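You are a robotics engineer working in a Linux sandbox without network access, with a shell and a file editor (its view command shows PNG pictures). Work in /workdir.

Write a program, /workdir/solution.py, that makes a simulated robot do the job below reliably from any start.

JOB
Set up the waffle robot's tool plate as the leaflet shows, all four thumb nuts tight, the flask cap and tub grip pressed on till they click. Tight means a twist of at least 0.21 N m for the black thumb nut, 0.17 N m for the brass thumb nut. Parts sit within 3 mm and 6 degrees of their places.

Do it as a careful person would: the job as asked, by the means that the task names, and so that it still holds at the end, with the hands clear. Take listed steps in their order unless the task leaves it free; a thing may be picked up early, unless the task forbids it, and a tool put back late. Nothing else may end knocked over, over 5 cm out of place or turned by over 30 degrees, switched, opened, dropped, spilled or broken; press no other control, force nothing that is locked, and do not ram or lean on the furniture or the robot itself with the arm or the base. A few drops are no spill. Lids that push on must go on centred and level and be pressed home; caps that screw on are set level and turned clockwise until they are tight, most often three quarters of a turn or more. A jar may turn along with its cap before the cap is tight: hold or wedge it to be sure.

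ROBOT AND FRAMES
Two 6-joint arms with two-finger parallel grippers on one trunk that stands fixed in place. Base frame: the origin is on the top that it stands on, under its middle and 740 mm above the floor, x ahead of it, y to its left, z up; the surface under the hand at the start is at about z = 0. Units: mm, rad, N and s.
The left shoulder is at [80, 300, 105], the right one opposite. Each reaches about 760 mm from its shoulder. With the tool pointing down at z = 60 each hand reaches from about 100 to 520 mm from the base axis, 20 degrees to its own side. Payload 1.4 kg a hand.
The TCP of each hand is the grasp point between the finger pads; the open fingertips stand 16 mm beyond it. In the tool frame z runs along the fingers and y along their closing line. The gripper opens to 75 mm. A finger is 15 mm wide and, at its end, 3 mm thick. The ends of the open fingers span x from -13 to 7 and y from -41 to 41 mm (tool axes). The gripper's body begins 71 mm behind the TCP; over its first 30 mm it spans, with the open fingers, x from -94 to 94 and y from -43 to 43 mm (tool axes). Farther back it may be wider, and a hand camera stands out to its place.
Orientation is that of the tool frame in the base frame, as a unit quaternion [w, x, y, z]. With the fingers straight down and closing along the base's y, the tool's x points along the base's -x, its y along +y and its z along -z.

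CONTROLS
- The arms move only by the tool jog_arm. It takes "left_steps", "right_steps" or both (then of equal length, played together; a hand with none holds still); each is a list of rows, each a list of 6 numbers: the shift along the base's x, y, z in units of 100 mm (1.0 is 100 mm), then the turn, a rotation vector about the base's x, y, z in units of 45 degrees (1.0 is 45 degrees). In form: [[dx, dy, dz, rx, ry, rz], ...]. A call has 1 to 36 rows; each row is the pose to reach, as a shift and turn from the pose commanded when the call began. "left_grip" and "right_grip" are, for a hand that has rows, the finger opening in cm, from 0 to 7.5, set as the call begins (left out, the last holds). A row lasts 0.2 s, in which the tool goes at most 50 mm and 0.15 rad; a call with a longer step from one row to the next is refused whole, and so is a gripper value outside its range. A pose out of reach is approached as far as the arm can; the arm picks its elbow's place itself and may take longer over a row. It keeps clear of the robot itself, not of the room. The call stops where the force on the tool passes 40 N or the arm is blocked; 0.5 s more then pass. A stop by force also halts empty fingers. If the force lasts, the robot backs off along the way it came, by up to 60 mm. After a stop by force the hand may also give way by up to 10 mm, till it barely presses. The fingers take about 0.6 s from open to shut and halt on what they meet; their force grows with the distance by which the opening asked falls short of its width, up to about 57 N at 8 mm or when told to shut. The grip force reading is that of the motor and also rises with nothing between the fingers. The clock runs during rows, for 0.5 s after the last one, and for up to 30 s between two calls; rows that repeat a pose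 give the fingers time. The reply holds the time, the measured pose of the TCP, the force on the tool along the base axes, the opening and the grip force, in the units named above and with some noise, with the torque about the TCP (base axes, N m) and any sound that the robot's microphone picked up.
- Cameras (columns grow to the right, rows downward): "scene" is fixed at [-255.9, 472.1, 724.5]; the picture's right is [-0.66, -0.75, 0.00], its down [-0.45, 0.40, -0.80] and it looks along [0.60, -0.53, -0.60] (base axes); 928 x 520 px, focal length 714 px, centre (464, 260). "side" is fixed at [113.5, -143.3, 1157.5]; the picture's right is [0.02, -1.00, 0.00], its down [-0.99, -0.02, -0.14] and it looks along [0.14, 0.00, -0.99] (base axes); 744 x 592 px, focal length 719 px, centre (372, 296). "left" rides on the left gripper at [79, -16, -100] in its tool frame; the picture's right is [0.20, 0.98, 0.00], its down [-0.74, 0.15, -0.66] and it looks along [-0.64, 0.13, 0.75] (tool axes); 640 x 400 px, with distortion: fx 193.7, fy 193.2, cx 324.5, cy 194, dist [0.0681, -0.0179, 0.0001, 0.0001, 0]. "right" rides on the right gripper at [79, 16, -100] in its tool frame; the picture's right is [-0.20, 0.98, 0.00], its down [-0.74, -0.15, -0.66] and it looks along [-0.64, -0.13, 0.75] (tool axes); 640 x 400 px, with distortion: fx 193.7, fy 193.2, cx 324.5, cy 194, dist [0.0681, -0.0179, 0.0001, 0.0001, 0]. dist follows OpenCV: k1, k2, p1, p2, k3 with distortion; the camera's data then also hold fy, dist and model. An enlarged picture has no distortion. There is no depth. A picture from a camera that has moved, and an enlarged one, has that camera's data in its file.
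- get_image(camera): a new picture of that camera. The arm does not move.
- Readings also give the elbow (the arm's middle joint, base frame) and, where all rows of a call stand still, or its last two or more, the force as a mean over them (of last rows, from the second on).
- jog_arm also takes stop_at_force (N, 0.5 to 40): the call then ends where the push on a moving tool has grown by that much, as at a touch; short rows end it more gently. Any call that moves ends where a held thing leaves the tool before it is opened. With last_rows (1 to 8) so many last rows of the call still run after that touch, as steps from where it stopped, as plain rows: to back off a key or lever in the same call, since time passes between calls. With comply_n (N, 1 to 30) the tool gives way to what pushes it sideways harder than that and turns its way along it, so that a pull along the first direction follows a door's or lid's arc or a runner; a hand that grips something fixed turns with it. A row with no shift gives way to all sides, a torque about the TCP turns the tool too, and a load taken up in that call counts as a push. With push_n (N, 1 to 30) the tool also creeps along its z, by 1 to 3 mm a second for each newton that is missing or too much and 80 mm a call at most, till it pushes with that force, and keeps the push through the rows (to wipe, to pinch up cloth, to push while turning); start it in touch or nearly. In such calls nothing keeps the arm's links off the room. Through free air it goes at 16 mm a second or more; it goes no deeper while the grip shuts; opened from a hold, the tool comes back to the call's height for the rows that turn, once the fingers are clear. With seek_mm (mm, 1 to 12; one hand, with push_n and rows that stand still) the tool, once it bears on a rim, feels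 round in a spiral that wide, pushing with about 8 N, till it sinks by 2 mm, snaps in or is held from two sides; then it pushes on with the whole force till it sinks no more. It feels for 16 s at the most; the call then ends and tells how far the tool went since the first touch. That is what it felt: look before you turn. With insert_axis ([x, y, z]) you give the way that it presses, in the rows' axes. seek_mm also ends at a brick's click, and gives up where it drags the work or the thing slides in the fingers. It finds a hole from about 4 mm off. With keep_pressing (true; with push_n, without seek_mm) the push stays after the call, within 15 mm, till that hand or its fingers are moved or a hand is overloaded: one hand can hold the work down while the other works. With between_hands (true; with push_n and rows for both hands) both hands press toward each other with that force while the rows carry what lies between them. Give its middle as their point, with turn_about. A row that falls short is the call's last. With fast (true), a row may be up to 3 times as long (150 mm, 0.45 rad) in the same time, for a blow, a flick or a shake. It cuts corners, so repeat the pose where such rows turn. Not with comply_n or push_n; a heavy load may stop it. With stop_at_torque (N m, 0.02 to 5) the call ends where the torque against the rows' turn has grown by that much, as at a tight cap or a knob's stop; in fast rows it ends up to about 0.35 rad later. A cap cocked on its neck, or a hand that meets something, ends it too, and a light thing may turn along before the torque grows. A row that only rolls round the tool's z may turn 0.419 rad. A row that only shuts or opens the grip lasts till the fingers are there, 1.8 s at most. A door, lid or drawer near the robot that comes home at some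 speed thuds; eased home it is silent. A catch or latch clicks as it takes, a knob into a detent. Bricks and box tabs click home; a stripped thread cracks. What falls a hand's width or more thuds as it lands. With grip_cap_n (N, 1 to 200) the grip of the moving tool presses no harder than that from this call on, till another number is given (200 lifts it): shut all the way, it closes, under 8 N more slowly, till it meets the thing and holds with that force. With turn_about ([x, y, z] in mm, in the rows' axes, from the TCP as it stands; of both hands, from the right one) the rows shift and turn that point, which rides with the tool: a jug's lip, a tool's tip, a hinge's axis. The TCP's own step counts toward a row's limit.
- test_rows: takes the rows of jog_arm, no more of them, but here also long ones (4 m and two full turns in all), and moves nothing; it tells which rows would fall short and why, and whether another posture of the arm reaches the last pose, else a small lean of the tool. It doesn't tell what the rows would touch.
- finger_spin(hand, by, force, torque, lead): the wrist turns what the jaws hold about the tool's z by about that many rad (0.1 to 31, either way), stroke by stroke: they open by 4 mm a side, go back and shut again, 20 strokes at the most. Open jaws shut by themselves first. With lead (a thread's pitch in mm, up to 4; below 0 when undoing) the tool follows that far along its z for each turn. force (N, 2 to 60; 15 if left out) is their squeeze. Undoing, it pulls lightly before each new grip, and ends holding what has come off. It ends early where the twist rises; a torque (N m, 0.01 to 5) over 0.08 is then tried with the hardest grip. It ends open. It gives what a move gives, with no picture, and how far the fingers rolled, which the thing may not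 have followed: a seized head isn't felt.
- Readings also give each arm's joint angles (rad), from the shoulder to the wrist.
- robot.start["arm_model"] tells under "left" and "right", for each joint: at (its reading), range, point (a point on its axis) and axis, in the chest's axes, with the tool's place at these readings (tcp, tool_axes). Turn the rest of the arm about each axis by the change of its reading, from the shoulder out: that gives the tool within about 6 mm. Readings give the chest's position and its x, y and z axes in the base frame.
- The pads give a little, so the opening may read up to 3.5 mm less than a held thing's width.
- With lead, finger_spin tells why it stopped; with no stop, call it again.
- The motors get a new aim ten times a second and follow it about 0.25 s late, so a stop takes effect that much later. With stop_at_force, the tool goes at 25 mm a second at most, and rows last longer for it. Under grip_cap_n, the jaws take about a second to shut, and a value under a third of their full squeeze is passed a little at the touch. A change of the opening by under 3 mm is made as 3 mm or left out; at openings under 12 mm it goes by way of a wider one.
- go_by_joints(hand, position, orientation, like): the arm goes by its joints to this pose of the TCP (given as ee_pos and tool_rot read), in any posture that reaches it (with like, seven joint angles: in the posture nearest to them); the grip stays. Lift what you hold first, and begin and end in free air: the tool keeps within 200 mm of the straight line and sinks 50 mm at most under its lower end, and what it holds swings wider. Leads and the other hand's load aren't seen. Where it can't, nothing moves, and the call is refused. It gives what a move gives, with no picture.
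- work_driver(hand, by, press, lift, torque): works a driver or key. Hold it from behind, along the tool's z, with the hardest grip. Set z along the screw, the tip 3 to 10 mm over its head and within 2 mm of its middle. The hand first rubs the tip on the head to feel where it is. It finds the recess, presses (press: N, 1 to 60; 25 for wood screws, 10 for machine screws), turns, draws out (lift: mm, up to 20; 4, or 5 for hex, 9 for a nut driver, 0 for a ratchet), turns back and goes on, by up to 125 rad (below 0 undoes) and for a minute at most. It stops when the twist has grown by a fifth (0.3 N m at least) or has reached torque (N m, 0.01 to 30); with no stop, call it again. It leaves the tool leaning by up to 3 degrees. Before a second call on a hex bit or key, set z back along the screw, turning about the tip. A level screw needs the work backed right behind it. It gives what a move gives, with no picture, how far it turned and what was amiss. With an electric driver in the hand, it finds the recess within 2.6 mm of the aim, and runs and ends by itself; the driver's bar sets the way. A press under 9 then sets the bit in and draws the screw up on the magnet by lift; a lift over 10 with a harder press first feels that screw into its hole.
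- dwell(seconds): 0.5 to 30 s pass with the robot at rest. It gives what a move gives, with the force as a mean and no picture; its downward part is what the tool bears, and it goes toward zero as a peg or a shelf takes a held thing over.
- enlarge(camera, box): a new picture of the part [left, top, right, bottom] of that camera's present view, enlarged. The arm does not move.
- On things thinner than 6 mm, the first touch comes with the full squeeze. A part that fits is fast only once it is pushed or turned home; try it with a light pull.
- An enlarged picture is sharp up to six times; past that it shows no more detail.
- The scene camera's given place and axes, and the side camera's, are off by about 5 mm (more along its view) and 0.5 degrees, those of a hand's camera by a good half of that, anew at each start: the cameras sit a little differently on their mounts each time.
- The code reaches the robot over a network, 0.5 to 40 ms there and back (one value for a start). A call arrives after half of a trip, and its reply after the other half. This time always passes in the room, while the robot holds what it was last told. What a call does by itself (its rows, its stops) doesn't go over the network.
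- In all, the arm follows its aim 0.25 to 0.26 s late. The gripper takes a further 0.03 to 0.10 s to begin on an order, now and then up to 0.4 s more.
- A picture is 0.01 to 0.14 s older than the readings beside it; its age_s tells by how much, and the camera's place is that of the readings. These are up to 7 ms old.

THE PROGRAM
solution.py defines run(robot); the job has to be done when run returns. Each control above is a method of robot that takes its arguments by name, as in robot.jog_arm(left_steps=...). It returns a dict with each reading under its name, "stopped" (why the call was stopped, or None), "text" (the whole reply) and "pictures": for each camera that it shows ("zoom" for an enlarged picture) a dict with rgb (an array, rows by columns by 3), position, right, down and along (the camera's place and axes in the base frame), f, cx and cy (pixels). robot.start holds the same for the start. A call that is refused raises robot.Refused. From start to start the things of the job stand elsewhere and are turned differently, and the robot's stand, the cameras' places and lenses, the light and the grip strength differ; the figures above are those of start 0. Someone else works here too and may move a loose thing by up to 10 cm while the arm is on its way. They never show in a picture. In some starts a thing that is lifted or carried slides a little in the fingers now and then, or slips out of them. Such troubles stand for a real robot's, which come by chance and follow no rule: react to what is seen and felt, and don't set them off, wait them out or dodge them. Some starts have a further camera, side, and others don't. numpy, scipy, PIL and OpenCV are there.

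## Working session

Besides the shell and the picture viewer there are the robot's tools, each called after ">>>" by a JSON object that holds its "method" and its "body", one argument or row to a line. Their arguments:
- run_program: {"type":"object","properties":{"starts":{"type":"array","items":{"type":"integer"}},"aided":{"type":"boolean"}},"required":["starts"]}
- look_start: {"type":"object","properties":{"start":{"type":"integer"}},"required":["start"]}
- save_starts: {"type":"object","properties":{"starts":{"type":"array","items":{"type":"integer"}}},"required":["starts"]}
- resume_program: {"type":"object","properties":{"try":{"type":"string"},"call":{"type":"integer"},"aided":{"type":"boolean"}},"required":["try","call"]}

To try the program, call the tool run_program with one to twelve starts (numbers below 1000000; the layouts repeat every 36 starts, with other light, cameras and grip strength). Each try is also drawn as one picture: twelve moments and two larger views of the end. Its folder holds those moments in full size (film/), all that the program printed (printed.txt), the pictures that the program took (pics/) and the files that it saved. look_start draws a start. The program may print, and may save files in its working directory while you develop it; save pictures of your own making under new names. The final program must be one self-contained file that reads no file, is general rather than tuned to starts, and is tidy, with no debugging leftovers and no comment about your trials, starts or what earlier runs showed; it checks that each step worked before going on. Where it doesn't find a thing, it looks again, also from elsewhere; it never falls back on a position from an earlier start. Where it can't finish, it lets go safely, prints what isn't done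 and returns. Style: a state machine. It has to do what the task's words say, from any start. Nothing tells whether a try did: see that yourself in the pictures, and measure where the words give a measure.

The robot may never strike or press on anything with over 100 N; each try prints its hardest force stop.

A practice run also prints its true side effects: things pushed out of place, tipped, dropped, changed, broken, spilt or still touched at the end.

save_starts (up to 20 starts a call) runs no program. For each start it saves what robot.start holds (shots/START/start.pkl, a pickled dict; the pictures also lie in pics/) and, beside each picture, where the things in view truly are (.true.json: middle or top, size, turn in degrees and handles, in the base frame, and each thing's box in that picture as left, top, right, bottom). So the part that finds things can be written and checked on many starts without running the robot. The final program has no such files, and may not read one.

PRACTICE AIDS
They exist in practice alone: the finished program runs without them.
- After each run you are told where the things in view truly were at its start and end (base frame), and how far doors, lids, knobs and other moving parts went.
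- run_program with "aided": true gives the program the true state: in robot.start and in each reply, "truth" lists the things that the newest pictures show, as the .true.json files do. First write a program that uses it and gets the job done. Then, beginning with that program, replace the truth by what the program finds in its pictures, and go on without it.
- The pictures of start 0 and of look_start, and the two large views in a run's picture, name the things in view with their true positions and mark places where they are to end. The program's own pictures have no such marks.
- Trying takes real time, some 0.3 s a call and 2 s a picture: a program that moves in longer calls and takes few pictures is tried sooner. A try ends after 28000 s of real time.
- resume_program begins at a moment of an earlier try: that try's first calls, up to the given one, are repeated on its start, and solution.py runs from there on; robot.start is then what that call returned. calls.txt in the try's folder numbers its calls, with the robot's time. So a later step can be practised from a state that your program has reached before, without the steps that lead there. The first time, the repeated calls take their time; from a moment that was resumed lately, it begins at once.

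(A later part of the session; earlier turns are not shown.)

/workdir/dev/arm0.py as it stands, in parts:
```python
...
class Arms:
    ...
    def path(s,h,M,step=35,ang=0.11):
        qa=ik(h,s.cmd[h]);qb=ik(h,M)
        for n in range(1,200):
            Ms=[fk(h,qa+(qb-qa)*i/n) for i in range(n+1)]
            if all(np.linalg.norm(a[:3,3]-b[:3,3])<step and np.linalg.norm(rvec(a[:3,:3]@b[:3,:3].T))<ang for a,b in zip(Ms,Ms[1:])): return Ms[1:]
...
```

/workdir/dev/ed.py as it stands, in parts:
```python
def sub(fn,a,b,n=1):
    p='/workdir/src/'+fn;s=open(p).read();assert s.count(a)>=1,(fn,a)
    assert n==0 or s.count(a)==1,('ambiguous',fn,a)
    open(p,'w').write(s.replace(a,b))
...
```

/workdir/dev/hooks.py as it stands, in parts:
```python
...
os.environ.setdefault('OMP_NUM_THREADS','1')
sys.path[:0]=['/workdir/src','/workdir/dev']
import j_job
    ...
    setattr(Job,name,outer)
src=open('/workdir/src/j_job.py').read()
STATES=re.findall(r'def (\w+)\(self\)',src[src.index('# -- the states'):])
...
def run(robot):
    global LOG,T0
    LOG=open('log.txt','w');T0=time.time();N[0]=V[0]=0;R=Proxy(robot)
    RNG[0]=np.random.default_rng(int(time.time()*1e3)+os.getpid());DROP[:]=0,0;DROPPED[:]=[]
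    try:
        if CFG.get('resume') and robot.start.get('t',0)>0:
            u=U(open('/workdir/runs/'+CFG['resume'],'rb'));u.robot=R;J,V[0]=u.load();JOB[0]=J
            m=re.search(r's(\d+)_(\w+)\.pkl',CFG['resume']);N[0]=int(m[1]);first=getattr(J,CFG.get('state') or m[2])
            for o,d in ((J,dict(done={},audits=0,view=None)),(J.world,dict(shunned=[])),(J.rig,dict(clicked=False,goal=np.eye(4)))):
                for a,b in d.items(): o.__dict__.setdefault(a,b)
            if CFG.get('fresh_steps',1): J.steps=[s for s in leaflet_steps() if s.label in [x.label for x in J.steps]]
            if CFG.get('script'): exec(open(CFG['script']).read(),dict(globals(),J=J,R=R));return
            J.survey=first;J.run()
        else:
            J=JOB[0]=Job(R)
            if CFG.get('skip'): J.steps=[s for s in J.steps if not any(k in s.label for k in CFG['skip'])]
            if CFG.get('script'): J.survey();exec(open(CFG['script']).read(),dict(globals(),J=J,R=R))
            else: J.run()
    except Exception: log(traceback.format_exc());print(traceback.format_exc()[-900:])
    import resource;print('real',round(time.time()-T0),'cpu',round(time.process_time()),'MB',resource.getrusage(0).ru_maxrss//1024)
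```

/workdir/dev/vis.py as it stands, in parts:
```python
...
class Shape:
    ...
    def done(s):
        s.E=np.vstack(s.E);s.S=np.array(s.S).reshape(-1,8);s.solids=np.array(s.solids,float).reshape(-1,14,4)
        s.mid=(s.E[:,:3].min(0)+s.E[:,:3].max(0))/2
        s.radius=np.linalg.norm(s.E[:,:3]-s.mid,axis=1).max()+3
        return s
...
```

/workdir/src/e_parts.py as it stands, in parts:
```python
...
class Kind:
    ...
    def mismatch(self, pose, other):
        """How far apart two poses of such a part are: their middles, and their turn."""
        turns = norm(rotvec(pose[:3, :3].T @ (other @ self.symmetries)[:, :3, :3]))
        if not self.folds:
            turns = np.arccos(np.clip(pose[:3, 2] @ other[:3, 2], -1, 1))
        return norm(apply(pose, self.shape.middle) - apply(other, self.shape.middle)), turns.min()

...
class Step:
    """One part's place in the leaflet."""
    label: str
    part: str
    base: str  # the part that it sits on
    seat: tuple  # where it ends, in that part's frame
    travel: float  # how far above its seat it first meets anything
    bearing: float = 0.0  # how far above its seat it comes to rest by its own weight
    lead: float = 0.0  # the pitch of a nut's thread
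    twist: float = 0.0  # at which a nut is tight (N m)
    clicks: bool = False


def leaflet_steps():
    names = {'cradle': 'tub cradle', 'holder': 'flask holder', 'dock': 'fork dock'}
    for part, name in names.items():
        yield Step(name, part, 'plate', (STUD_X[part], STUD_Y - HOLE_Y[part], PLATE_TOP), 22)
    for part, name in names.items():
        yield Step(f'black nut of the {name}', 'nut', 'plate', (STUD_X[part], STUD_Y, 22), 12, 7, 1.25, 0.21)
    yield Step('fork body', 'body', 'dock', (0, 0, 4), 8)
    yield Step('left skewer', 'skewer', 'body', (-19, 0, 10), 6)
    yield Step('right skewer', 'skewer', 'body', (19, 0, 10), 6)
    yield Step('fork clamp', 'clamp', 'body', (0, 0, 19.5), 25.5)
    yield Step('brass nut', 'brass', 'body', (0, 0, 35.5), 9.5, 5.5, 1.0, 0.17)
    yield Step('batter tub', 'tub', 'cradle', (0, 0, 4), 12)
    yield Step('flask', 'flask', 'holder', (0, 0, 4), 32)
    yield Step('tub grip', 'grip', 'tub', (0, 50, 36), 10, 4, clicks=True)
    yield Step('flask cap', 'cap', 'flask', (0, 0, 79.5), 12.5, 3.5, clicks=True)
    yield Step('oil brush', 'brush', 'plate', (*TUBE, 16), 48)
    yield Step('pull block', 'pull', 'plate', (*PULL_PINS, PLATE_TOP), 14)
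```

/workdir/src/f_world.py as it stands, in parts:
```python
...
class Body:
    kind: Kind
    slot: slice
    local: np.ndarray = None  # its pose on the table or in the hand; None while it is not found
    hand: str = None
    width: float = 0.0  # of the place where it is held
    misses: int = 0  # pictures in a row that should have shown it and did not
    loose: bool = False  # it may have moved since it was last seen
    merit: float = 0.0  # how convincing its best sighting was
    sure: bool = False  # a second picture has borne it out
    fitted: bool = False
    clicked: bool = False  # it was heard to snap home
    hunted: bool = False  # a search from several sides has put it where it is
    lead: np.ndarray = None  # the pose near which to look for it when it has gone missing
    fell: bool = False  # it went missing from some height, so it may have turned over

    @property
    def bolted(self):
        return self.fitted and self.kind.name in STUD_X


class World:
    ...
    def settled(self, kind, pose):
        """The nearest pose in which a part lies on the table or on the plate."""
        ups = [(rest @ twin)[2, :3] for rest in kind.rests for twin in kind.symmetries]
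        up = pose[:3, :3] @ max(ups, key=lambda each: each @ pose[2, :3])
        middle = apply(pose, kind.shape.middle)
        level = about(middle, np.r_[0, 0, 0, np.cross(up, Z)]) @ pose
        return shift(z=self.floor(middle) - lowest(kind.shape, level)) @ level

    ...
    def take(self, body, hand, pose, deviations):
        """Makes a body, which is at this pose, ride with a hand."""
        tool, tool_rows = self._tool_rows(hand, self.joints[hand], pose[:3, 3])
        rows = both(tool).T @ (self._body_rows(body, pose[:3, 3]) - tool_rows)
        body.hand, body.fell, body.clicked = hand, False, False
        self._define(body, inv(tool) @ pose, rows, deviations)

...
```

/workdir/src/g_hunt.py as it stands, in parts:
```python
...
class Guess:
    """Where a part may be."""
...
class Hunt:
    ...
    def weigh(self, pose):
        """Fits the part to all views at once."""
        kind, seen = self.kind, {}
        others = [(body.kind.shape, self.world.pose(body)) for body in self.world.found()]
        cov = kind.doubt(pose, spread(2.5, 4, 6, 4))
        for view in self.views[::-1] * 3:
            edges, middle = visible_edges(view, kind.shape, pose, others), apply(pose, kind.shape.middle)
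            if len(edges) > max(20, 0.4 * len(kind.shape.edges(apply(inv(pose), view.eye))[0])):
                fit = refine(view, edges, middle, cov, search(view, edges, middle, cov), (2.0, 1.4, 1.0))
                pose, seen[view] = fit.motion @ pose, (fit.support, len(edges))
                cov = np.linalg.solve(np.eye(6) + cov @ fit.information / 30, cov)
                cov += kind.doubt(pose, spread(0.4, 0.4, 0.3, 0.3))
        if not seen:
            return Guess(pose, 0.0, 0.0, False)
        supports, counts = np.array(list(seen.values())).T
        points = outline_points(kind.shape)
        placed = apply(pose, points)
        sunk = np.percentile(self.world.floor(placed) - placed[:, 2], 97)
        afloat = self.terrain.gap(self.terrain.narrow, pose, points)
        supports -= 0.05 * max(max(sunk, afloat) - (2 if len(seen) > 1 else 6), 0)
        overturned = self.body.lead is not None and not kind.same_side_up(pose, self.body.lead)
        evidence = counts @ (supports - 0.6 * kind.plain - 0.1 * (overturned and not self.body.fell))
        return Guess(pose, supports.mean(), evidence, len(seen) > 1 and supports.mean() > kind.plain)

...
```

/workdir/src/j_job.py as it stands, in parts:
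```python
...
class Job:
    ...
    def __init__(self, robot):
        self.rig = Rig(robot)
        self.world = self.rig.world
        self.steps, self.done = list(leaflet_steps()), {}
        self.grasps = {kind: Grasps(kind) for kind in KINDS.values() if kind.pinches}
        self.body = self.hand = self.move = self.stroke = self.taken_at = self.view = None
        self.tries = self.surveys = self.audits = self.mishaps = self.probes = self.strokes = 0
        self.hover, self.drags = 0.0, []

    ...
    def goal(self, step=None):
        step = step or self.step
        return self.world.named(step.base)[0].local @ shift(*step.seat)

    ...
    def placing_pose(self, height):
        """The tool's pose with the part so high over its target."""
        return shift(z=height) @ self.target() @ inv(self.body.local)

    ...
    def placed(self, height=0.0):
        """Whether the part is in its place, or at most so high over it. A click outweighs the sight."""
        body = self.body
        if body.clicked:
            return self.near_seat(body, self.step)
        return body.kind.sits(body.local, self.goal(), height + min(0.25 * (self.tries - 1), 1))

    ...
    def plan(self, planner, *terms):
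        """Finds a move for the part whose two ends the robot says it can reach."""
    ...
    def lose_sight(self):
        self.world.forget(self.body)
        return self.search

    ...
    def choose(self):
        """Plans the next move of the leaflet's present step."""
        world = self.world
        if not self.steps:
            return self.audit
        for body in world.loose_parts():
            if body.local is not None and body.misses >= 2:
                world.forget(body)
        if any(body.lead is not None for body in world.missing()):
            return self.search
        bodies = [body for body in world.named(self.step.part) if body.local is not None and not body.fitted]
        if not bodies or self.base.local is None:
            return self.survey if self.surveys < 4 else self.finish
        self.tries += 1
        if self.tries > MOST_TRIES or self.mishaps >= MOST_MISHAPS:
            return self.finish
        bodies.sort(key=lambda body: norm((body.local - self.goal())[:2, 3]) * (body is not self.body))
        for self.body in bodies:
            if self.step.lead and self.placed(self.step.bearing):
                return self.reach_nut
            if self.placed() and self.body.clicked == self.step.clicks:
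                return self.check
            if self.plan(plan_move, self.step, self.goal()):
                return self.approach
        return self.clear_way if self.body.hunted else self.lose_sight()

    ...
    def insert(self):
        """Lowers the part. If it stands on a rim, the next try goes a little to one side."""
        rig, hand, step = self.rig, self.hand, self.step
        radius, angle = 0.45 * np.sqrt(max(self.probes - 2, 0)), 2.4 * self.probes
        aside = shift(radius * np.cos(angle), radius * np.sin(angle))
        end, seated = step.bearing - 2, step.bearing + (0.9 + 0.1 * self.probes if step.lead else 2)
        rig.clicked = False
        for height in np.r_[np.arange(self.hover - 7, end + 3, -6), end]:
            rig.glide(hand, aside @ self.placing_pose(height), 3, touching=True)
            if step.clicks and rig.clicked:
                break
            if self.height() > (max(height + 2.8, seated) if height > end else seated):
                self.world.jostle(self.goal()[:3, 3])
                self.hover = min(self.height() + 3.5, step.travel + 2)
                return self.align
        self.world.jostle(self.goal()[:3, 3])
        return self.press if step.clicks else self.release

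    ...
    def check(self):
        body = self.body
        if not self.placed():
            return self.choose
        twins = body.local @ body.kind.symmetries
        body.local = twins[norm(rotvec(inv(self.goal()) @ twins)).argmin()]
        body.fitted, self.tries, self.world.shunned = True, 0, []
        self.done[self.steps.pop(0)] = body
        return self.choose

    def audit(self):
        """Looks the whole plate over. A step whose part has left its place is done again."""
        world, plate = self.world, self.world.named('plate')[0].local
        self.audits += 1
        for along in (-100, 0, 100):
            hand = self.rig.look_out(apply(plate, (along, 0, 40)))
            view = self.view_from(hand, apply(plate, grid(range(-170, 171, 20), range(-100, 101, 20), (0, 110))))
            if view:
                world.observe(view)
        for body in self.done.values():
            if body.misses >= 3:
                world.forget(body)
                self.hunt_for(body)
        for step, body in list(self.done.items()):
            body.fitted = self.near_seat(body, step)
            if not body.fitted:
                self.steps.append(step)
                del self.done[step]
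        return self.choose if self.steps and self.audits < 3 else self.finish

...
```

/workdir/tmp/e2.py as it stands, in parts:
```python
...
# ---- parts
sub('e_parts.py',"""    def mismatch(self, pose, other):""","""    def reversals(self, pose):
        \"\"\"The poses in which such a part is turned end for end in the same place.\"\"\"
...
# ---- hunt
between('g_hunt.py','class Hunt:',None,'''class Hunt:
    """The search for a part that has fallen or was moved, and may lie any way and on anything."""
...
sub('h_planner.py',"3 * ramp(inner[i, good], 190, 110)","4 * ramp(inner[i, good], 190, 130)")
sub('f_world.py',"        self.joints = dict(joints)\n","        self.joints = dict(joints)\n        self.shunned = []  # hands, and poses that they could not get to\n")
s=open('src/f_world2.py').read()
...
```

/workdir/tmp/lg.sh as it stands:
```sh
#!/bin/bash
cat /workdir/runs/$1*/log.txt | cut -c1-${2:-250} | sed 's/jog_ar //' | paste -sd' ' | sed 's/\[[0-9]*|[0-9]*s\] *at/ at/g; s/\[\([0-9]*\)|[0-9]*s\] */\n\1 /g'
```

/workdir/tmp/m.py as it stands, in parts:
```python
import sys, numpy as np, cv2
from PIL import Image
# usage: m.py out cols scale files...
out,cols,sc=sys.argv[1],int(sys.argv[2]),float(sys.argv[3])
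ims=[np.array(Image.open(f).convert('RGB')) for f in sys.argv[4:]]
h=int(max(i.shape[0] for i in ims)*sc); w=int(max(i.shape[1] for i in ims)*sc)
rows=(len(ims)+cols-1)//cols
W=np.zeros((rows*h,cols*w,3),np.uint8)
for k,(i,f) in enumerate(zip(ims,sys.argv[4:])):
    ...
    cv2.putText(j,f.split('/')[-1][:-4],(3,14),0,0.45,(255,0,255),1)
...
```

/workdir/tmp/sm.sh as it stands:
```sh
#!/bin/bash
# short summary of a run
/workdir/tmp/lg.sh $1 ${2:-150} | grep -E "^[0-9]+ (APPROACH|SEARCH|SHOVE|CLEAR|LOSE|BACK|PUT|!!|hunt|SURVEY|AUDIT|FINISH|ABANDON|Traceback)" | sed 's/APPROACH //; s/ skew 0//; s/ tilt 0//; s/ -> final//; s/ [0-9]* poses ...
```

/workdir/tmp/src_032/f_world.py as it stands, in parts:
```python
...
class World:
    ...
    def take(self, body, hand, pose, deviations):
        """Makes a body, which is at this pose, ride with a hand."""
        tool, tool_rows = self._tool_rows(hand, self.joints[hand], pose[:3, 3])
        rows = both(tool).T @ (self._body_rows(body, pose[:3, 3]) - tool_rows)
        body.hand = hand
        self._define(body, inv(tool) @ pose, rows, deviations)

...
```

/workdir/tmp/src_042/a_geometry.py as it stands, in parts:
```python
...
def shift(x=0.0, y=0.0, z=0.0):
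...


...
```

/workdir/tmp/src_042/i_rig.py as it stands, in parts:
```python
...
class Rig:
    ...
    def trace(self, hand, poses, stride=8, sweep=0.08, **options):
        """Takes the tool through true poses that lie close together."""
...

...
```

```bash
cd /workdir; cat > tmp/e1.py <<'EOF'
import sys; sys.path.insert(0,'/workdir/dev')
from ed import *
sub('e_parts.py',"""    clicks: bool = False
""","""    clicks: bool = False
    jiggle: float = 0.0  # how far it is worked to and fro along its y, to get it off a low rim
""")
sub('e_parts.py',"(-19, 0, 10), 6)","(-19, 0, 10), 6, jiggle=1.8)")
sub('e_parts.py',"(19, 0, 10), 6)","(19, 0, 10), 6, jiggle=1.8)")
sub('j_job.py',"""        rig.clicked = False
        for height in np.r_[""","""        rig.clicked = False
        if step.jiggle:
            along = step.jiggle * self.goal()[:3, 1]
            rig.trace(hand, [shift(*side * along) @ aside @ self.placing_pose(height) for side, height
                             in ((0, 4), (1, 3), (-1, 2), (1, 1), (-1, 0.5), (0, 0))], 1.5, touching=True)
        for height in np.r_[""")
sub('j_job.py',"""        twins = body.local @ body.kind.symmetries
        body.local = twins[""","""        if body.kind.name == 'clamp' and body.local[:3, 2] @ self.goal()[:3, 2] < np.cos(1.8 * DEG):
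            if self.reseats < 2 and self.plan(plan_aside):
                return self.reseat
        twins = body.local @ body.kind.symmetries
        body.local = twins[""")
sub('j_job.py',"""    def audit(self):""","""    def reseat(self):
        \"\"\"A clamp that sits askew lies on a skewer that is not home. Both are set in anew.\"\"\"
        self.reseats += 1
        for step in [step for step in self.done if step.part == 'skewer'][::-1]:
            skewer = self.done.pop(step)
            skewer.fitted, skewer.doubted = False, True
            self.steps.insert(0, step)
        return self.approach

    def audit(self):""")
sub('j_job.py',"self.probes = self.strokes = 0","self.reseats = self.probes = self.strokes = 0")
sub('j_job.py',"if self.placed() and self.body.clicked == self.step.clicks:","if self.placed() and self.body.clicked == self.step.clicks and not self.body.doubted:")
sub('f_world.py',"""    hunted: bool = False""","""    doubted: bool = False  # it seems to be in its place, but what lies on it says otherwise
    hunted: bool = False""")
sub('f_world.py',"body.hand, body.fell, body.clicked = hand, False, False","body.hand = hand\n        body.fell = body.clicked = body.doubted = False")
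sub('g_hunt.py',"""        return Guess(pose, supports.mean(), evidence, len(seen) > 1 and supports.mean() > kind.plain)""",
"""        leaning = kind.mismatch(pose, self.world.settled(kind, pose))[1] > 8 * DEG
        certain = len(seen) > 1 and supports.mean() > kind.plain + 0.08 * leaning
        return Guess(pose, supports.mean(), evidence, certain)""")
sub('j_job.py',"""                break
        else:
            return self.finish
""","""                break
        else:
            self.tries += 2
            return self.lose_sight()
""")
EOF
python3 tmp/e1.py; grep -n "reseats" src/j_job.py; sed -i 's/dict(done={},audits=0,view=None)/dict(done={},audits=0,view=None,reseats=0)/' dev/hooks.py
echo '{"keep":0,"resume":"043_start44/s0669_choose.pkl","state":"check","stop":"batter tub"}' > dev/cfg.json; ls runs/043_start44/*.pkl | tr '\n' ' ' | sed 's/runs.043_start44.//g'
```

```text
28:        self.tries = self.surveys = self.audits = self.mishaps = self.reseats = self.probes = self.strokes = 0
445:            if self.reseats < 2 and self.plan(plan_aside):
455:        self.reseats += 1
s0137_choose.pkl s0166_choose.pkl s0197_choose.pkl s0226_choose.pkl s0233_search.pkl s0247_choose.pkl s0269_choose.pkl s0312_choose.pkl s0338_choose.pkl s0379_choose.pkl s0404_choose.pkl s0447_choose.pkl s0474_choose.pkl s0491_lose_load.pkl s0493_search.pkl s0507_choose.pkl s0534_choose.pkl s0545_back_off.pkl s0553_choose.pkl s0579_choose.pkl s0605_choose.pkl s0621_lose_load.pkl s0623_search.pkl s0638_choose.pkl s0669_choose.pkl s0692_choose.pkl s0729_choose.pkl s0756_choose.pkl s0782_choose.pkl s0799_lose_load.pkl s0801_search.pkl s0815_choose.pkl s0838_choose.pkl s0860_choose.pkl s0883_press.pkl s0890_choose.pkl s0915_press.pkl s0920_choose.pkl s0937_lose_load.pkl s0939_search.pkl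 s0953_choose.pkl s0975_choose.pkl s1006_choose.pkl s1022_lose_load.pkl s1024_search.pkl s1075_choose.pkl 
```

```bash
cd /workdir; cat > tmp/sc.py <<'EOF'
fresh={s.label:s for s in leaflet_steps()}
J.done={fresh[s.label]:b for s,b in J.done.items()}
st=[s for s in J.done if s.part=='clamp'][0]; J.body=J.done.pop(st); J.body.fitted=False; J.steps.insert(0,st); J.survey=J.check; J.run()
EOF
echo '{"keep":0,"resume":"043_start44/s0669_choose.pkl","script":"/workdir/tmp/sc.py","stop":"batter tub"}' > dev/cfg.json
```

```text
(no output)
```

>>> {"method": "resume_program", "body": {
  "try": "043_start44",
  "call": 669
}}

```text
start 44: the program ran to its end; ended at 1282 s after 182 calls; force stops 0; side effects: none; picture: runs/044_start44/film.png
truly, at the start (base frame, mm): fork dock middle [251.0, -29.0, 6.0], turned -103.0 degrees; flask holder middle [429.0, -11.0, 18.0], turned -54.0 degrees; tub cradle middle [226.0, -474.0, 8.0], turned -78.0 degrees; fork body middle [470.0, 172.0, 23.0], turned 80.0 degrees; fork skewer middle [66.0, 106.0, 6.0], turned 161.0 degrees; fork skewer middle [371.0, 244.0, 6.0], turned -21.0 degrees; fork clamp middle [143.0, -61.0, 8.0], turned -108.0 degrees; small flask middle [498.0, -629.0, 46.0], turned 162.0 degrees; small batter tub middle [152.0, -625.0, 23.0], turned -93.0 degrees; corded pull block middle [452.0, -245.0, 16.0], turned 97.0 degrees; oil brush middle [319.0, -657.0, 36.0], turned 11.0 degrees; black thumb nut middle [504.0, 82.0, 8.0], turned -80.0 degrees; black thumb nut middle [343.0, 89.0, 8.0], turned -119.0 degrees; black thumb nut middle [497.0, -161.0, 8.0], turned -30.0 degrees; brass thumb nut middle [437.0, -183.0, 8.0], turned 5.0 degrees; flask cap middle [191.0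, -174.0, 9.0], turned -159.0 degrees
truly, at the end (base frame, mm): fork dock middle [277.0, -125.0, 18.0], turned -90.0 degrees; flask holder middle [278.0, -215.0, 30.0], turned -90.0 degrees; tub cradle middle [315.0, -300.0, 20.0], turned -90.0 degrees; fork body middle [304.0, -126.0, 38.0], turned 91.0 degrees; fork skewer middle [348.0, -145.0, 32.0], turned -90.0 degrees; fork skewer middle [348.0, -107.0, 32.0], turned -90.0 degrees; fork clamp middle [304.0, -126.0, 43.0], turned -92.0 degrees; small flask middle [498.0, -629.0, 46.0], turned 162.0 degrees; small batter tub middle [152.0, -625.0, 23.0], turned -93.0 degrees; corded pull block middle [452.0, -245.0, 16.0], turned 97.0 degrees; oil brush middle [319.0, -657.0, 36.0], turned 11.0 degrees; black thumb nut middle [237.0, -125.0, 30.0], turned -147.0 degrees; black thumb nut middle [237.0, -215.0, 30.0], turned 78.0 degrees; black thumb nut middle [237.0, -300.0, 30.0], turned 38.0 degrees; brass thumb nut middle [304.0, -126.0, 59.0], turned -93.0 degrees; flask cap middle [191.0, -174.0, 9.0], turned -159.0 degrees
```

```bash
cd /workdir; tmp/lg.sh 044_start44 200 | grep -E "CHECK|RESEAT|APPROACH|RELEASE|INSERT|!!|PUT|SEARCH" | cut -c1-120;  tmp/lg.sh 044_start44 200 | grep -A4 "INSERT" | head -12 | cut -c1-200
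```

```text
669 CHECK [-0.3 -0.2 0.5] 3.4 
671 RESEAT  
671 APPROACH clamp right w36 tilt 0 skew 0 at [302 -124 36] -> [325 -468 0] 
690 RELEASE [-0.0 -0.4 -0.6][0.1 0.1 -0.1] 
696 APPROACH skewer left w12 tilt -10 skew 0 at [302 -105 26] -> final 
714 INSERT [0.1 0.5 8.6][0.2 0.3 0.0] 
716 RELEASE [0.7 -0.1 -0.3][0.2 -0.1 0.0] 
719 CHECK [0.3 -0.1 0.3] 0.4 
721 APPROACH skewer left w12 tilt -5 skew 0 at [300 -143 27] -> final 
737 INSERT [-0.1 0.5 7.6][0.1 0.4 0.1] 
739 RELEASE [-0.5 -0.5 -0.8][0.3 -0.5 0.2] 
742 CHECK [0.2 0.3 0.2] 0.3 
746 APPROACH clamp right w36 tilt 0 skew 0 at [325 -469 0] -> final 
765 INSERT [0.1 0.4 27.7][-0.1 0.1 0.1] 
770 RELEASE [0.9 0.2 -0.1][-0.1 -0.3 -0.1] 
773 CHECK [0.1 0.1 -0.0] 0.3 
775 APPROACH brass right w24 tilt 0 skew 0 at [435 -182 0] -> final 
793 INSERT [-0.4 0.7 12.9][-0.0 0.1 -0.0] 
794 RELEASE [0.2 -0.1 4.9][0.1 0.3 0.0] 
851 CHECK [0.4 0.1 -0.9] 0.7 
714 INSERT [0.1 0.5 8.6][0.2 0.3 0.0] 
715 l 14 [0.6 -1.3 -7.0]  -> [284.3 -116.6 58.3] F [-1 7 -2] M [-0.02 -0.03 0.01] gap 10.8 53.8   t1088  at [-0.0 -0.3 0.4] 
716 l 1 [-1.1 0.6 -3.5]  -> [285.1 -116.4 57.6] F [-2 5 2] M [0.00 0.10 -0.02] gap 10.8 53.9   t1089  at [0.7 -0.2 1.7] 
716 RELEASE [0.7 -0.1 -0.3][0.2 -0.1 0.0] 
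717 l 1 [0.0 0.0 0.0] {'left_grip': 1.7} -> [285.2 -116.3 58.0] F [0 -2 2] M [0.01 -0.03 -0.03] gap 16.8 0.1   t1090 
--
737 INSERT [-0.1 0.5 7.6][0.1 0.4 0.1] 
738 l 13 [0.7 -0.9 -9.8]  -> [284.8 -153.9 57.7] F [2 -8 3] M [0.01 0.05 0.03] gap 10.8 54.0   t1109  at [-0.1 -0.0 -0.8] 
739 l 1 [-0.9 0.4 -0.2]  -> [284.2 -154.5 57.5] F [2 -7 3] M [0.02 0.10 0.00] gap 10.8 54.2   t1110  at [-0.7 -0.7 1.0] 
739 RELEASE [-0.5 -0.5 -0.8][0.3 -0.5 0.2] 
740 l 1 [0.0 0.0 0.0] {'left_grip': 1.7} -> [285.9 -155.0 58.0] F [1 -3 0] M [0.00 -0.04 0.01] gap 16.8 0.0   t1111 
--
```

```bash
cd /workdir; echo '{"keep":0,"drop":0.25}' > dev/cfg.json; cp -r src tmp/src_045
```

```text
(no output)
```

>>> {"method": "run_program", "body": {
  "starts": [38,40,42,43,45,46]
}}

```text
start 38: the program ran to its end; ended at 688 s after 530 calls; force stops 6, the hardest at 50 N; side effects: none; picture: runs/045_start38/film.png
truly, at the start (base frame, mm): fork dock middle [291.0, 56.0, 6.0], turned -122.0 degrees; flask holder middle [454.0, 17.0, 18.0], turned 13.0 degrees; tub cradle middle [244.0, -528.0, 8.0], turned -114.0 degrees; fork body middle [216.0, 231.0, 23.0], turned -61.0 degrees; fork skewer middle [593.0, -1.0, 6.0], turned -46.0 degrees; fork skewer middle [86.0, 117.0, 6.0], turned 35.0 degrees; fork clamp middle [473.0, 186.0, 8.0], turned -82.0 degrees; small flask middle [169.0, -667.0, 46.0], turned -151.0 degrees; small batter tub middle [530.0, -637.0, 23.0], turned 66.0 degrees; corded pull block middle [365.0, -678.0, 16.0], turned -131.0 degrees; oil brush middle [428.0, -545.0, 36.0], turned 81.0 degrees; black thumb nut middle [354.0, 148.0, 8.0], turned 5.0 degrees; black thumb nut middle [508.0, -253.0, 8.0], turned 2.0 degrees; black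 thumb nut middle [446.0, -270.0, 8.0], turned 52.0 degrees; brass thumb nut middle [189.0, -78.0, 8.0], turned -126.0 degrees; flask cap middle [450.0, -85.0, 9.0], turned -159.0 degrees
truly, at the end (base frame, mm): fork dock middle [276.0, -125.0, 18.0], turned -90.0 degrees; flask holder middle [279.0, -215.0, 30.0], turned -91.0 degrees; tub cradle middle [315.0, -302.0, 20.0], turned -92.0 degrees; fork body middle [216.0, 231.0, 23.0], turned -61.0 degrees; fork skewer middle [593.0, -1.0, 6.0], turned -46.0 degrees; fork skewer middle [86.0, 117.0, 6.0], turned 35.0 degrees; fork clamp middle [473.0, 186.0, 8.0], turned -82.0 degrees; small flask middle [169.0, -667.0, 46.0], turned -151.0 degrees; small batter tub middle [530.0, -637.0, 23.0], turned 66.0 degrees; corded pull block middle [365.0, -678.0, 16.0], turned -131.0 degrees; oil brush middle [428.0, -545.0, 36.0], turned 81.0 degrees; black thumb nut middle [354.0, 148.0, 8.0], turned 5.0 degrees; black thumb nut middle [508.0, -253.0, 8.0], turned 2.0 degrees; black thumb nut middle [273.0, 122.0, 14.0], turned -22.0 degrees; brass thumb nut middle [189.0, -78.0, 8.0], turned -126.0 degrees; flask cap middle [450.0, -85.0, 9.0], turned -159.0 degrees
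Not done: black nut of the tub cradle, black nut of the flask holder, black nut of the fork dock, fork body, left skewer, right skewer, fork clamp, brass nut, batter tub, flask, tub grip, flask cap, oil brush, pull block
real 1063 cpu 181 MB 597

start 40: the program ran to its end; ended at 1377 s after 927 calls; force stops 0; side effects: none; picture: runs/045_start40/film.png
truly, at the start (base frame, mm): fork dock middle [141.0, -98.0, 6.0], turned -60.0 degrees; flask holder middle [311.0, 176.0, 18.0], turned -105.0 degrees; tub cradle middle [323.0, -575.0, 8.0], turned 154.0 degrees; fork body middle [107.0, 85.0, 23.0], turned -145.0 degrees; fork skewer middle [557.0, 66.0, 6.0], turned -46.0 degrees; fork skewer middle [460.0, 213.0, 6.0], turned -75.0 degrees; fork clamp middle [291.0, 71.0, 8.0], turned -97.0 degrees; small flask middle [387.0, -720.0, 46.0], turned -158.0 degrees; small batter tub middle [174.0, -575.0, 23.0], turned 28.0 degrees; corded pull block middle [614.0, -548.0, 16.0], turned 67.0 degrees; oil brush middle [455.0, -313.0, 36.0], turned 162.0 degrees; black thumb nut middle [451.0, 41.0, 8.0], turned 82.0 degrees; black thumb nut middle [443.0, -402.0, 8.0], turned -68.0 degrees; black thumb nut middle [513.0, -441.0, 8.0], turned -133.0 degrees; brass thumb nut middle [536.0, -200.0, 8.0], turned 86.0 degrees; flask cap middle [454.0, -136.0, 9.0], turned 67.0 degrees
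truly, at the end (base frame, mm): fork dock middle [276.0, -125.0, 18.0], turned -90.0 degrees; flask holder middle [278.0, -215.0, 30.0], turned -90.0 degrees; tub cradle middle [315.0, -300.0, 20.0], turned -90.0 degrees; fork body middle [304.0, -125.0, 38.0], turned 91.0 degrees; fork skewer middle [348.0, -107.0, 32.0], turned -91.0 degrees; fork skewer middle [348.0, -144.0, 32.0], turned -90.0 degrees; fork clamp middle [304.0, -125.0, 43.0], turned -92.0 degrees; small flask middle [306.0, -215.0, 62.0], turned -128.0 degrees; small batter tub middle [342.0, -301.0, 39.0], turned -90.0 degrees; corded pull block middle [260.0, -380.0, 28.0], turned 90.0 degrees; oil brush middle [360.0, -380.0, 52.0], turned 147.0 degrees; black thumb nut middle [237.0, -215.0, 30.0], turned 55.0 degrees; black thumb nut middle [237.0, -300.0, 30.0], turned 0.0 degrees; black thumb nut middle [237.0, -125.0, 30.0], turned 83.0 degrees; brass thumb nut middle [304.0, -125.0, 59.0], turned 77.0 degrees; flask cap middle [306.0, -215.0, 105.0], turned 82.0 degrees
The plate is set up.
real 1846 cpu 268 MB 456

start 42: the program ran to its end; ended at 1346 s after 934 calls; force stops 0; side effects: none; picture: runs/045_start42/film.png
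truly, at the start (base frame, mm): fork dock middle [144.0, 447.0, 6.0], turned -61.0 degrees; flask holder middle [374.0, 295.0, 18.0], turned -99.0 degrees; tub cradle middle [188.0, -171.0, 8.0], turned -91.0 degrees; fork body middle [246.0, 315.0, 23.0], turned -111.0 degrees; fork skewer middle [477.0, 19.0, 6.0], turned -175.0 degrees; fork skewer middle [399.0, 397.0, 6.0], turned -91.0 degrees; fork clamp middle [525.0, 453.0, 8.0], turned -28.0 degrees; small flask middle [305.0, -401.0, 46.0], turned -87.0 degrees; small batter tub middle [284.0, -260.0, 23.0], turned -81.0 degrees; corded pull block middle [363.0, -168.0, 16.0], turned -152.0 degrees; oil brush middle [425.0, -137.0, 36.0], turned -177.0 degrees; black thumb nut middle [251.0, 518.0, 8.0], turned -35.0 degrees; black thumb nut middle [181.0, 69.0, 8.0], turned -6.0 degrees; black thumb nut middle [524.0, 241.0, 8.0], turned 42.0 degrees; brass thumb nut middle [477.0, -205.0, 8.0], turned -40.0 degrees; flask cap middle [492.0, 189.0, 9.0], turned 4.0 degrees
truly, at the end (base frame, mm): fork dock middle [276.0, 175.0, 18.0], turned -90.0 degrees; flask holder middle [278.0, 85.0, 30.0], turned -90.0 degrees; tub cradle middle [314.0, 0.0, 20.0], turned -90.0 degrees; fork body middle [304.0, 175.0, 38.0], turned 91.0 degrees; fork skewer middle [348.0, 155.0, 32.0], turned -91.0 degrees; fork skewer middle [348.0, 193.0, 32.0], turned -91.0 degrees; fork clamp middle [304.0, 174.0, 43.0], turned -92.0 degrees; small flask middle [306.0, 84.0, 62.0], turned 137.0 degrees; small batter tub middle [342.0, 0.0, 39.0], turned -90.0 degrees; corded pull block middle [260.0, -80.0, 28.0], turned -90.0 degrees; oil brush middle [359.0, -80.0, 52.0], turned 49.0 degrees; black thumb nut middle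 [237.0, 175.0, 30.0], turned 104.0 degrees; black thumb nut middle [237.0, 0.0, 30.0], turned -16.0 degrees; black thumb nut middle [237.0, 85.0, 30.0], turned 32.0 degrees; brass thumb nut middle [304.0, 175.0, 59.0], turned 47.0 degrees; flask cap middle [306.0, 84.0, 105.0], turned -11.0 degrees
The plate is set up.
real 1926 cpu 258 MB 447

start 43: the program ran to its end; ended at 358 s after 146 calls; force stops 0; side effects: none; picture: runs/045_start43/film.png
truly, at the start (base frame, mm): fork dock middle [186.0, 542.0, 6.0], turned 148.0 degrees; flask holder middle [309.0, 509.0, 18.0], turned -179.0 degrees; tub cradle middle [185.0, 43.0, 8.0], turned -102.0 degrees; fork body middle [80.0, 533.0, 23.0], turned 72.0 degrees; fork skewer middle [420.0, 622.0, 6.0], turned -9.0 degrees; fork skewer middle [288.0, 753.0, 6.0], turned -55.0 degrees; fork clamp middle [510.0, 616.0, 8.0], turned 94.0 degrees; small flask middle [437.0, 251.0, 46.0], turned -51.0 degrees; small batter tub middle [255.0, -138.0, 23.0], turned 154.0 degrees; corded pull block middle [453.0, -175.0, 16.0], turned -8.0 degrees; oil brush middle [496.0, 31.0, 36.0], turned -128.0 degrees; black thumb nut middle [503.0, 399.0, 8.0], turned -24.0 degrees; black thumb nut middle [152.0, 237.0, 8.0], turned -97.0 degrees; black thumb nut middle [461.0, 89.0, 8.0], turned 16.0 degrees; brass thumb nut middle [396.0, 19.0, 8.0], turned -134.0 degrees; flask cap middle [475.0, 157.0, 9.0], turned -34.0 degrees
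truly, at the end (base frame, mm): fork dock middle [186.0, 542.0, 6.0], turned 148.0 degrees; flask holder middle [309.0, 509.0, 18.0], turned -179.0 degrees; tub cradle middle [225.0, 72.0, 20.0], turned -99.0 degrees; fork body middle [80.0, 533.0, 23.0], turned 72.0 degrees; fork skewer middle [420.0, 622.0, 6.0], turned -9.0 degrees; fork skewer middle [288.0, 753.0, 6.0], turned -55.0 degrees; fork clamp middle [510.0, 616.0, 8.0], turned 94.0 degrees; small flask middle [437.0, 251.0, 46.0], turned -51.0 degrees; small batter tub middle [255.0, -138.0, 23.0], turned 154.0 degrees; corded pull block middle [453.0, -175.0, 16.0], turned -8.0 degrees; oil brush middle [496.0, 31.0, 36.0], turned -128.0 degrees; black thumb nut middle [503.0, 399.0, 8.0], turned -24.0 degrees; black thumb nut middle [152.0, 237.0, 8.0], turned -97.0 degrees; black thumb nut middle [461.0, 89.0, 8.0], turned 16.0 degrees; brass thumb nut middle [396.0, 19.0, 8.0], turned -134.0 degrees; flask cap middle [475.0, 157.0, 9.0], turned -34.0 degrees
Not done: tub cradle, flask holder, fork dock, black nut of the tub cradle, black nut of the flask holder, black nut of the fork dock, fork body, left skewer, right skewer, fork clamp, brass nut, batter tub, flask, tub grip, flask cap, oil brush, pull block
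real 617 cpu 248 MB 405

start 45: the program ran to its end; ended at 1643 s after 1117 calls; force stops 0; side effects: none; picture: runs/045_start45/film.png
truly, at the start (base frame, mm): fork dock middle [228.0, 81.0, 6.0], turned -77.0 degrees; flask holder middle [403.0, 116.0, 18.0], turned -76.0 degrees; tub cradle middle [290.0, -370.0, 8.0], turned -81.0 degrees; fork body middle [368.0, 201.0, 23.0], turned 2.0 degrees; fork skewer middle [59.0, 180.0, 6.0], turned 106.0 degrees; fork skewer middle [403.0, 336.0, 6.0], turned -36.0 degrees; fork clamp middle [452.0, 213.0, 8.0], turned 178.0 degrees; small flask middle [436.0, -305.0, 46.0], turned -171.0 degrees; small batter tub middle [170.0, -504.0, 23.0], turned -54.0 degrees; corded pull block middle [488.0, -394.0, 16.0], turned 163.0 degrees; oil brush middle [359.0, -525.0, 36.0], turned 19.0 degrees; black thumb nut middle [434.0, -14.0, 8.0], turned -15.0 degrees; black thumb nut middle [159.0, -198.0, 8.0], turned 169.0 degrees; black thumb nut middle [464.0, -223.0, 8.0], turned -155.0 degrees; brass thumb nut middle [449.0, -478.0, 8.0], turned -119.0 degrees; flask cap middle [449.0, -96.0, 9.0], turned 4.0 degrees
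truly, at the end (base frame, mm): fork dock middle [276.0, -25.0, 18.0], turned -90.0 degrees; flask holder middle [278.0, -115.0, 30.0], turned -90.0 degrees; tub cradle middle [315.0, -200.0, 20.0], turned -90.0 degrees; fork body middle [304.0, -26.0, 38.0], turned 91.0 degrees; fork skewer middle [348.0, -7.0, 32.0], turned 106.0 degrees; fork skewer middle [348.0, -45.0, 32.0], turned -91.0 degrees; fork clamp middle [304.0, -25.0, 43.0], turned 88.0 degrees; small flask middle [307.0, -115.0, 62.0], turned -125.0 degrees; small batter tub middle [342.0, -199.0, 39.0], turned -90.0 degrees; corded pull block middle [260.0, -280.0, 28.0], turned 91.0 degrees; oil brush middle [360.0, -280.0, 52.0], turned 79.0 degrees; black thumb nut middle [237.0, -115.0, 30.0], turned 63.0 degrees; black thumb nut middle [237.0, -200.0, 30.0], turned 40.0 degrees; black thumb nut middle [237.0, -25.0, 30.0], turned 30.0 degrees; brass thumb nut middle [304.0, -26.0, 59.0], turned 90.0 degrees; flask cap middle [307.0, -115.0, 105.0], turned 19.0 degrees
The plate is set up.
real 2338 cpu 362 MB 446

start 46: the program ran to its end; ended at 353 s after 157 calls; force stops 0; side effects: none; picture: runs/045_start46/film.png
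truly, at the start (base frame, mm): fork dock middle [279.0, 61.0, 6.0], turned -90.0 degrees; flask holder middle [329.0, 182.0, 18.0], turned 9.0 degrees; tub cradle middle [347.0, -408.0, 8.0], turned -93.0 degrees; fork body middle [111.0, 157.0, 23.0], turned 75.0 degrees; fork skewer middle [413.0, 118.0, 6.0], turned -2.0 degrees; fork skewer middle [183.0, 157.0, 6.0], turned -171.0 degrees; fork clamp middle [346.0, 321.0, 8.0], turned 116.0 degrees; small flask middle [481.0, -575.0, 46.0], turned 167.0 degrees; small batter tub middle [300.0, -630.0, 23.0], turned -35.0 degrees; corded pull block middle [506.0, -364.0, 16.0], turned -67.0 degrees; oil brush middle [447.0, -84.0, 36.0], turned -106.0 degrees; black thumb nut middle [448.0, -20.0, 8.0], turned -18.0 degrees; black thumb nut middle [132.0, -1.0, 8.0], turned 134.0 degrees; black thumb nut middle [486.0, 86.0, 8.0], turned 74.0 degrees; brass thumb nut middle [148.0, -65.0, 8.0], turned -108.0 degrees; flask cap middle [476.0, -282.0, 9.0], turned -128.0 degrees
truly, at the end (base frame, mm): fork dock middle [279.0, 61.0, 6.0], turned -90.0 degrees; flask holder middle [329.0, 182.0, 18.0], turned 9.0 degrees; tub cradle middle [350.0, -356.0, 14.0], turned -97.0 degrees; fork body middle [111.0, 157.0, 23.0], turned 75.0 degrees; fork skewer middle [413.0, 118.0, 6.0], turned -2.0 degrees; fork skewer middle [183.0, 157.0, 6.0], turned -171.0 degrees; fork clamp middle [346.0, 321.0, 8.0], turned 116.0 degrees; small flask middle [481.0, -575.0, 46.0], turned 167.0 degrees; small batter tub middle [300.0, -630.0, 23.0], turned -35.0 degrees; corded pull block middle [506.0, -364.0, 16.0], turned -67.0 degrees; oil brush middle [447.0, -84.0, 36.0], turned -106.0 degrees; black thumb nut middle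 [448.0, -20.0, 8.0], turned -18.0 degrees; black thumb nut middle [132.0, -1.0, 8.0], turned 134.0 degrees; black thumb nut middle [486.0, 86.0, 8.0], turned 74.0 degrees; brass thumb nut middle [148.0, -65.0, 8.0], turned -108.0 degrees; flask cap middle [476.0, -282.0, 9.0], turned -128.0 degrees
Not done: tub cradle, flask holder, fork dock, black nut of the tub cradle, black nut of the flask holder, black nut of the fork dock, fork body, left skewer, right skewer, fork clamp, brass nut, batter tub, flask, tub grip, flask cap, oil brush, pull block
real 663 cpu 250 MB 474
```

```bash
cd /workdir; for s in 43 46; do echo == $s; tmp/sm.sh 045_start$s 130 | head -32; done
```

```text
== 43
0 SURVEY  
57 cradle left w30 at [209 39 -0] 
70 !! DROP cradle row 5 of 16 at [255 71 58] 
72 !! Slipped 
72 LOSE_LOAD  
74 SEARCH  
81 hunt cradle -> [249.6 72.4 10.6][12 14 -98] 1.00 285 False 9s 
89 hunt cradle -> [249.6 72.5 10.6][12 14 -98] 0.96 511 True 24s 
89 CLEAR_WAY  
89 SHOVE  
89 SEARCH  
96 hunt cradle -> [249.4 72.6 10.5][11 13 -98] 0.93 226 False 16s 
103 hunt cradle -> [249.4 72.7 10.5][11 14 -98] 0.94 473 True 25s 
103 CLEAR_WAY  
103 SHOVE  
103 SEARCH  
110 hunt cradle -> [249.6 72.7 10.0][12 13 -98] 0.93 223 False 20s 
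117 hunt cradle -> [249.6 72.7 10.0][12 13 -98] 0.94 472 True 32s 
117 CLEAR_WAY  
117 SHOVE  
117 SEARCH  
124 hunt cradle -> [249.7 72.8 10.1][12 14 -98] 0.93 224 False 15s 
131 hunt cradle -> [249.7 72.8 10.1][12 14 -98] 0.94 477 True 31s 
131 CLEAR_WAY  
131 SHOVE  
131 SEARCH  
138 hunt cradle -> [249.8 72.8 10.1][11 13 -98] 0.93 223 False 13s 
145 hunt cradle -> [249.8 72.8 10.1][12 13 -98] 0.95 474 True 19s 
145 FINISH  
== 46
0 SURVEY  
69 cradle right w30 at [373 -411 -0] 
82 !! DROP cradle row 6 of 17 at [379 -356 64] 
84 !! Slipped 
84 LOSE_LOAD  
86 SEARCH  
93 hunt cradle -> [375.5 -357.8 6.4][11 10 -96] 0.96 272 False 18s 
100 hunt cradle -> [375.5 -357.8 6.4][11 10 -96] 0.91 479 True 28s 
100 CLEAR_WAY  
100 SHOVE  
100 SEARCH  
107 hunt cradle -> [375.4 -357.6 8.1][12 9 -96] 0.77 173 False 14s 
114 hunt cradle -> [375.2 -357.8 6.6][11 10 -96] 0.84 409 True 27s 
114 CLEAR_WAY  
114 SHOVE  
114 SEARCH  
121 hunt cradle -> [375.1 -357.7 7.1][12 10 -96] 0.83 202 False 19s 
128 hunt cradle -> [375.1 -357.7 6.6][11 10 -96] 0.85 421 True 20s 
128 CLEAR_WAY  
128 SHOVE  
128 SEARCH  
135 hunt cradle -> [375.2 -357.5 7.9][12 9 -96] 0.78 175 False 13s 
142 hunt cradle -> [375.0 -357.7 6.5][11 10 -96] 0.85 412 True 21s 
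142 CLEAR_WAY  
142 SHOVE  
142 SEARCH  
149 hunt cradle -> [374.8 -357.8 6.4][11 10 -96] 0.85 213 False 11s 
156 hunt cradle -> [374.8 -357.8 6.4][11 10 -96] 0.84 410 True 22s 
156 FINISH  
```

```bash
cd /workdir; tmp/sm.sh 045_start38 130 | head -70; tmp/sm.sh 045_start45 130 | grep -A8 "DROP skewer" | head -20
```

```text
0 SURVEY  
145 cradle right w30 at [270 -540 0] 
170 holder right w30 tilt 20 at [446 45 -0] 
196 dock right w30 at [313 42 -0] 
221 nut right w28 at [446 -269 -0] 
234 !! DROP nut row 16 of 21 at [265 -305 54] 
236 !! Slipped 
236 LOSE_LOAD  
238 SEARCH  
244 hunt nut -> [241.8 -355.7 27.8][-178 -17 -4] 0.77 36 False 6s 
252 hunt nut -> [241.9 -355.1 28.4][-178 -17 -3] 0.74 62 True 7s 
254 nut right w28 tilt -39 at [242 -355 28] -> [466 -157 17] 
261 nut right w28 at [242 -355 7] 
319 !! Blocked 
319 BACK_OFF  
329 nut right w28 at [237 -301 17] 
332 SEARCH  
340 hunt nut -> [237.3 -299.4 38.6][-127 127 4] 0.82 28 False 3s 
348 hunt nut -> [237.1 -300.6 37.8][-126 125 2] 0.74 47 True 5s 
350 nut right w28 tilt -26 at [237 -301 37] -> [247 142 17] 
357 nut right w28 tilt 4 at [238 -299 17] 
364 nut right w28 at [237 -300 17] 
409 !! Blocked 
409 BACK_OFF  
419 nut right w28 at [237 -301 17] 
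464 SEARCH  
472 hunt nut -> [238.0 -299.9 37.9][-125 -126 -0] 0.83 32 False 4s 
480 hunt nut -> [238.0 -300.2 37.6][-124 -125 -0] 0.75 49 True 5s 
483 nut left w28 tilt 44 at [238 -301 38] -> [275 125 17] 
507 nut right w28 tilt 50 at [274 128 14] 
522 !! Blocked 
522 BACK_OFF  
523 PUT_BACK  
529 FINISH cradle [-0.0 -0.8 -0.1] 0.5 holder [0.3 -0.2 -0.2] 0.6 dock [0.1 0.9 -0.4] 0.4 
489 !! DROP skewer row 27 of 30 at [284 153 33] 
491 !! Slipped 
491 LOSE_LOAD  
493 SEARCH  
501 hunt skewer -> [281.8 124.3 -7.8][9 -2 -88] 0.70 34 False 8s 
508 hunt skewer -> [278.3 119.9 -0.4][3 2 -85] 0.95 123 True 8s 
511 skewer left w12 at [278 119 0] 
536 skewer left w12 at [376 306 -0] 
564 clamp left w60 at [451 219 0] 
```

```bash
cd /workdir; cat dev/load.py; for s in 43 46; do ls runs/045_start$s/*.pkl | tr '\n' ' '| sed 's/runs.045_start...//g'; echo; done; a=$(ls runs/045_start43/v*.jpg | tail -1); b=$(ls runs/045_start46/v*.jpg | tail -1); a2=$(ls runs/045_start43/v*.jpg | tail -2|head -1); b2=$(ls runs/045_start46/v*.jpg | tail -2|head -1); python3 tmp/m.py tmp/o.png 2 0.5 $a $a2 $b $b2
```

```text
import sys,glob
sys.path[:0]=['/workdir/src','/workdir/dev']
from hooks import *
def load(p):
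    u=U(open(glob.glob('/workdir/runs/'+p+'*')[0],'rb'));u.robot=None
    return u.load()[0]
def show(J,names=None):
    P=inv(J.world.named('plate')[0].local)
    for b in J.world.found():
        if (b.fitted or b.hand) and not names or names and b.kind.name in names:
            T=P@J.world.pose(b);print('  %-7s'%b.kind.name,f(T[:3,3]),f(rotvec(T)/DEG))
from data import draw
def pics(run):
    out=[]
    for j in sorted(glob.glob('/workdir/runs/%s/pics/*_zoom.json'%run)):
        d=json.load(open(j));d['file']=j[:-4]+'png';out.append(d)
    return out
def last_view(J,run,hand=None):
    hand=hand or J.hand;p=(read_pose(J.rig.reply,hand)@camera_mount(hand))[:3,3]
    d=min(pics(run),key=lambda d:norm(np.array(d['position'])-p))
    d['rgb']=np.array(Image.open(d['file']).convert('RGB'))
    return J.rig._view(hand,d),d['file']
def overlay(v,items,sc=2,gamma=0.7,rad=10):
    im=(255*(v.rgb/255.)**gamma).astype(np.uint8)
    im=cv2.resize(im,None,fx=sc,fy=sc,interpolation=cv2.INTER_CUBIC)
    for P,c in items:
        u,z=v.project(P)
        for p in u[(z>10)&v.within(u)]: cv2.circle(im,tuple(int(round(x*16)) for x in (p+.5)*sc-.5),rad,c,-1,cv2.LINE_AA,4)
    return im
def onplane(v,T,px,axis,value):
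    "back-project pixel to the plane local[axis]=value"
    e=apply(inv(T),v.eye);d=T[:3,:3].T@v.pose[:3,:3]@np.r_[(np.array(px)-v.centre)/v.focal,1]
    return e+d*(value-e[axis])/d[axis]
s0054_choose.pkl s0072_lose_load.pkl s0074_search.pkl s0089_choose.pkl s0089_search.pkl s0103_choose.pkl s0103_search.pkl s0117_choose.pkl s0117_search.pkl s0131_choose.pkl s0131_search.pkl s0145_choose.pkl 
s0067_choose.pkl s0084_lose_load.pkl s0086_search.pkl s0100_choose.pkl s0100_search.pkl s0114_choose.pkl s0114_search.pkl s0128_choose.pkl s0128_search.pkl s0142_choose.pkl s0142_search.pkl s0156_choose.pkl 
```

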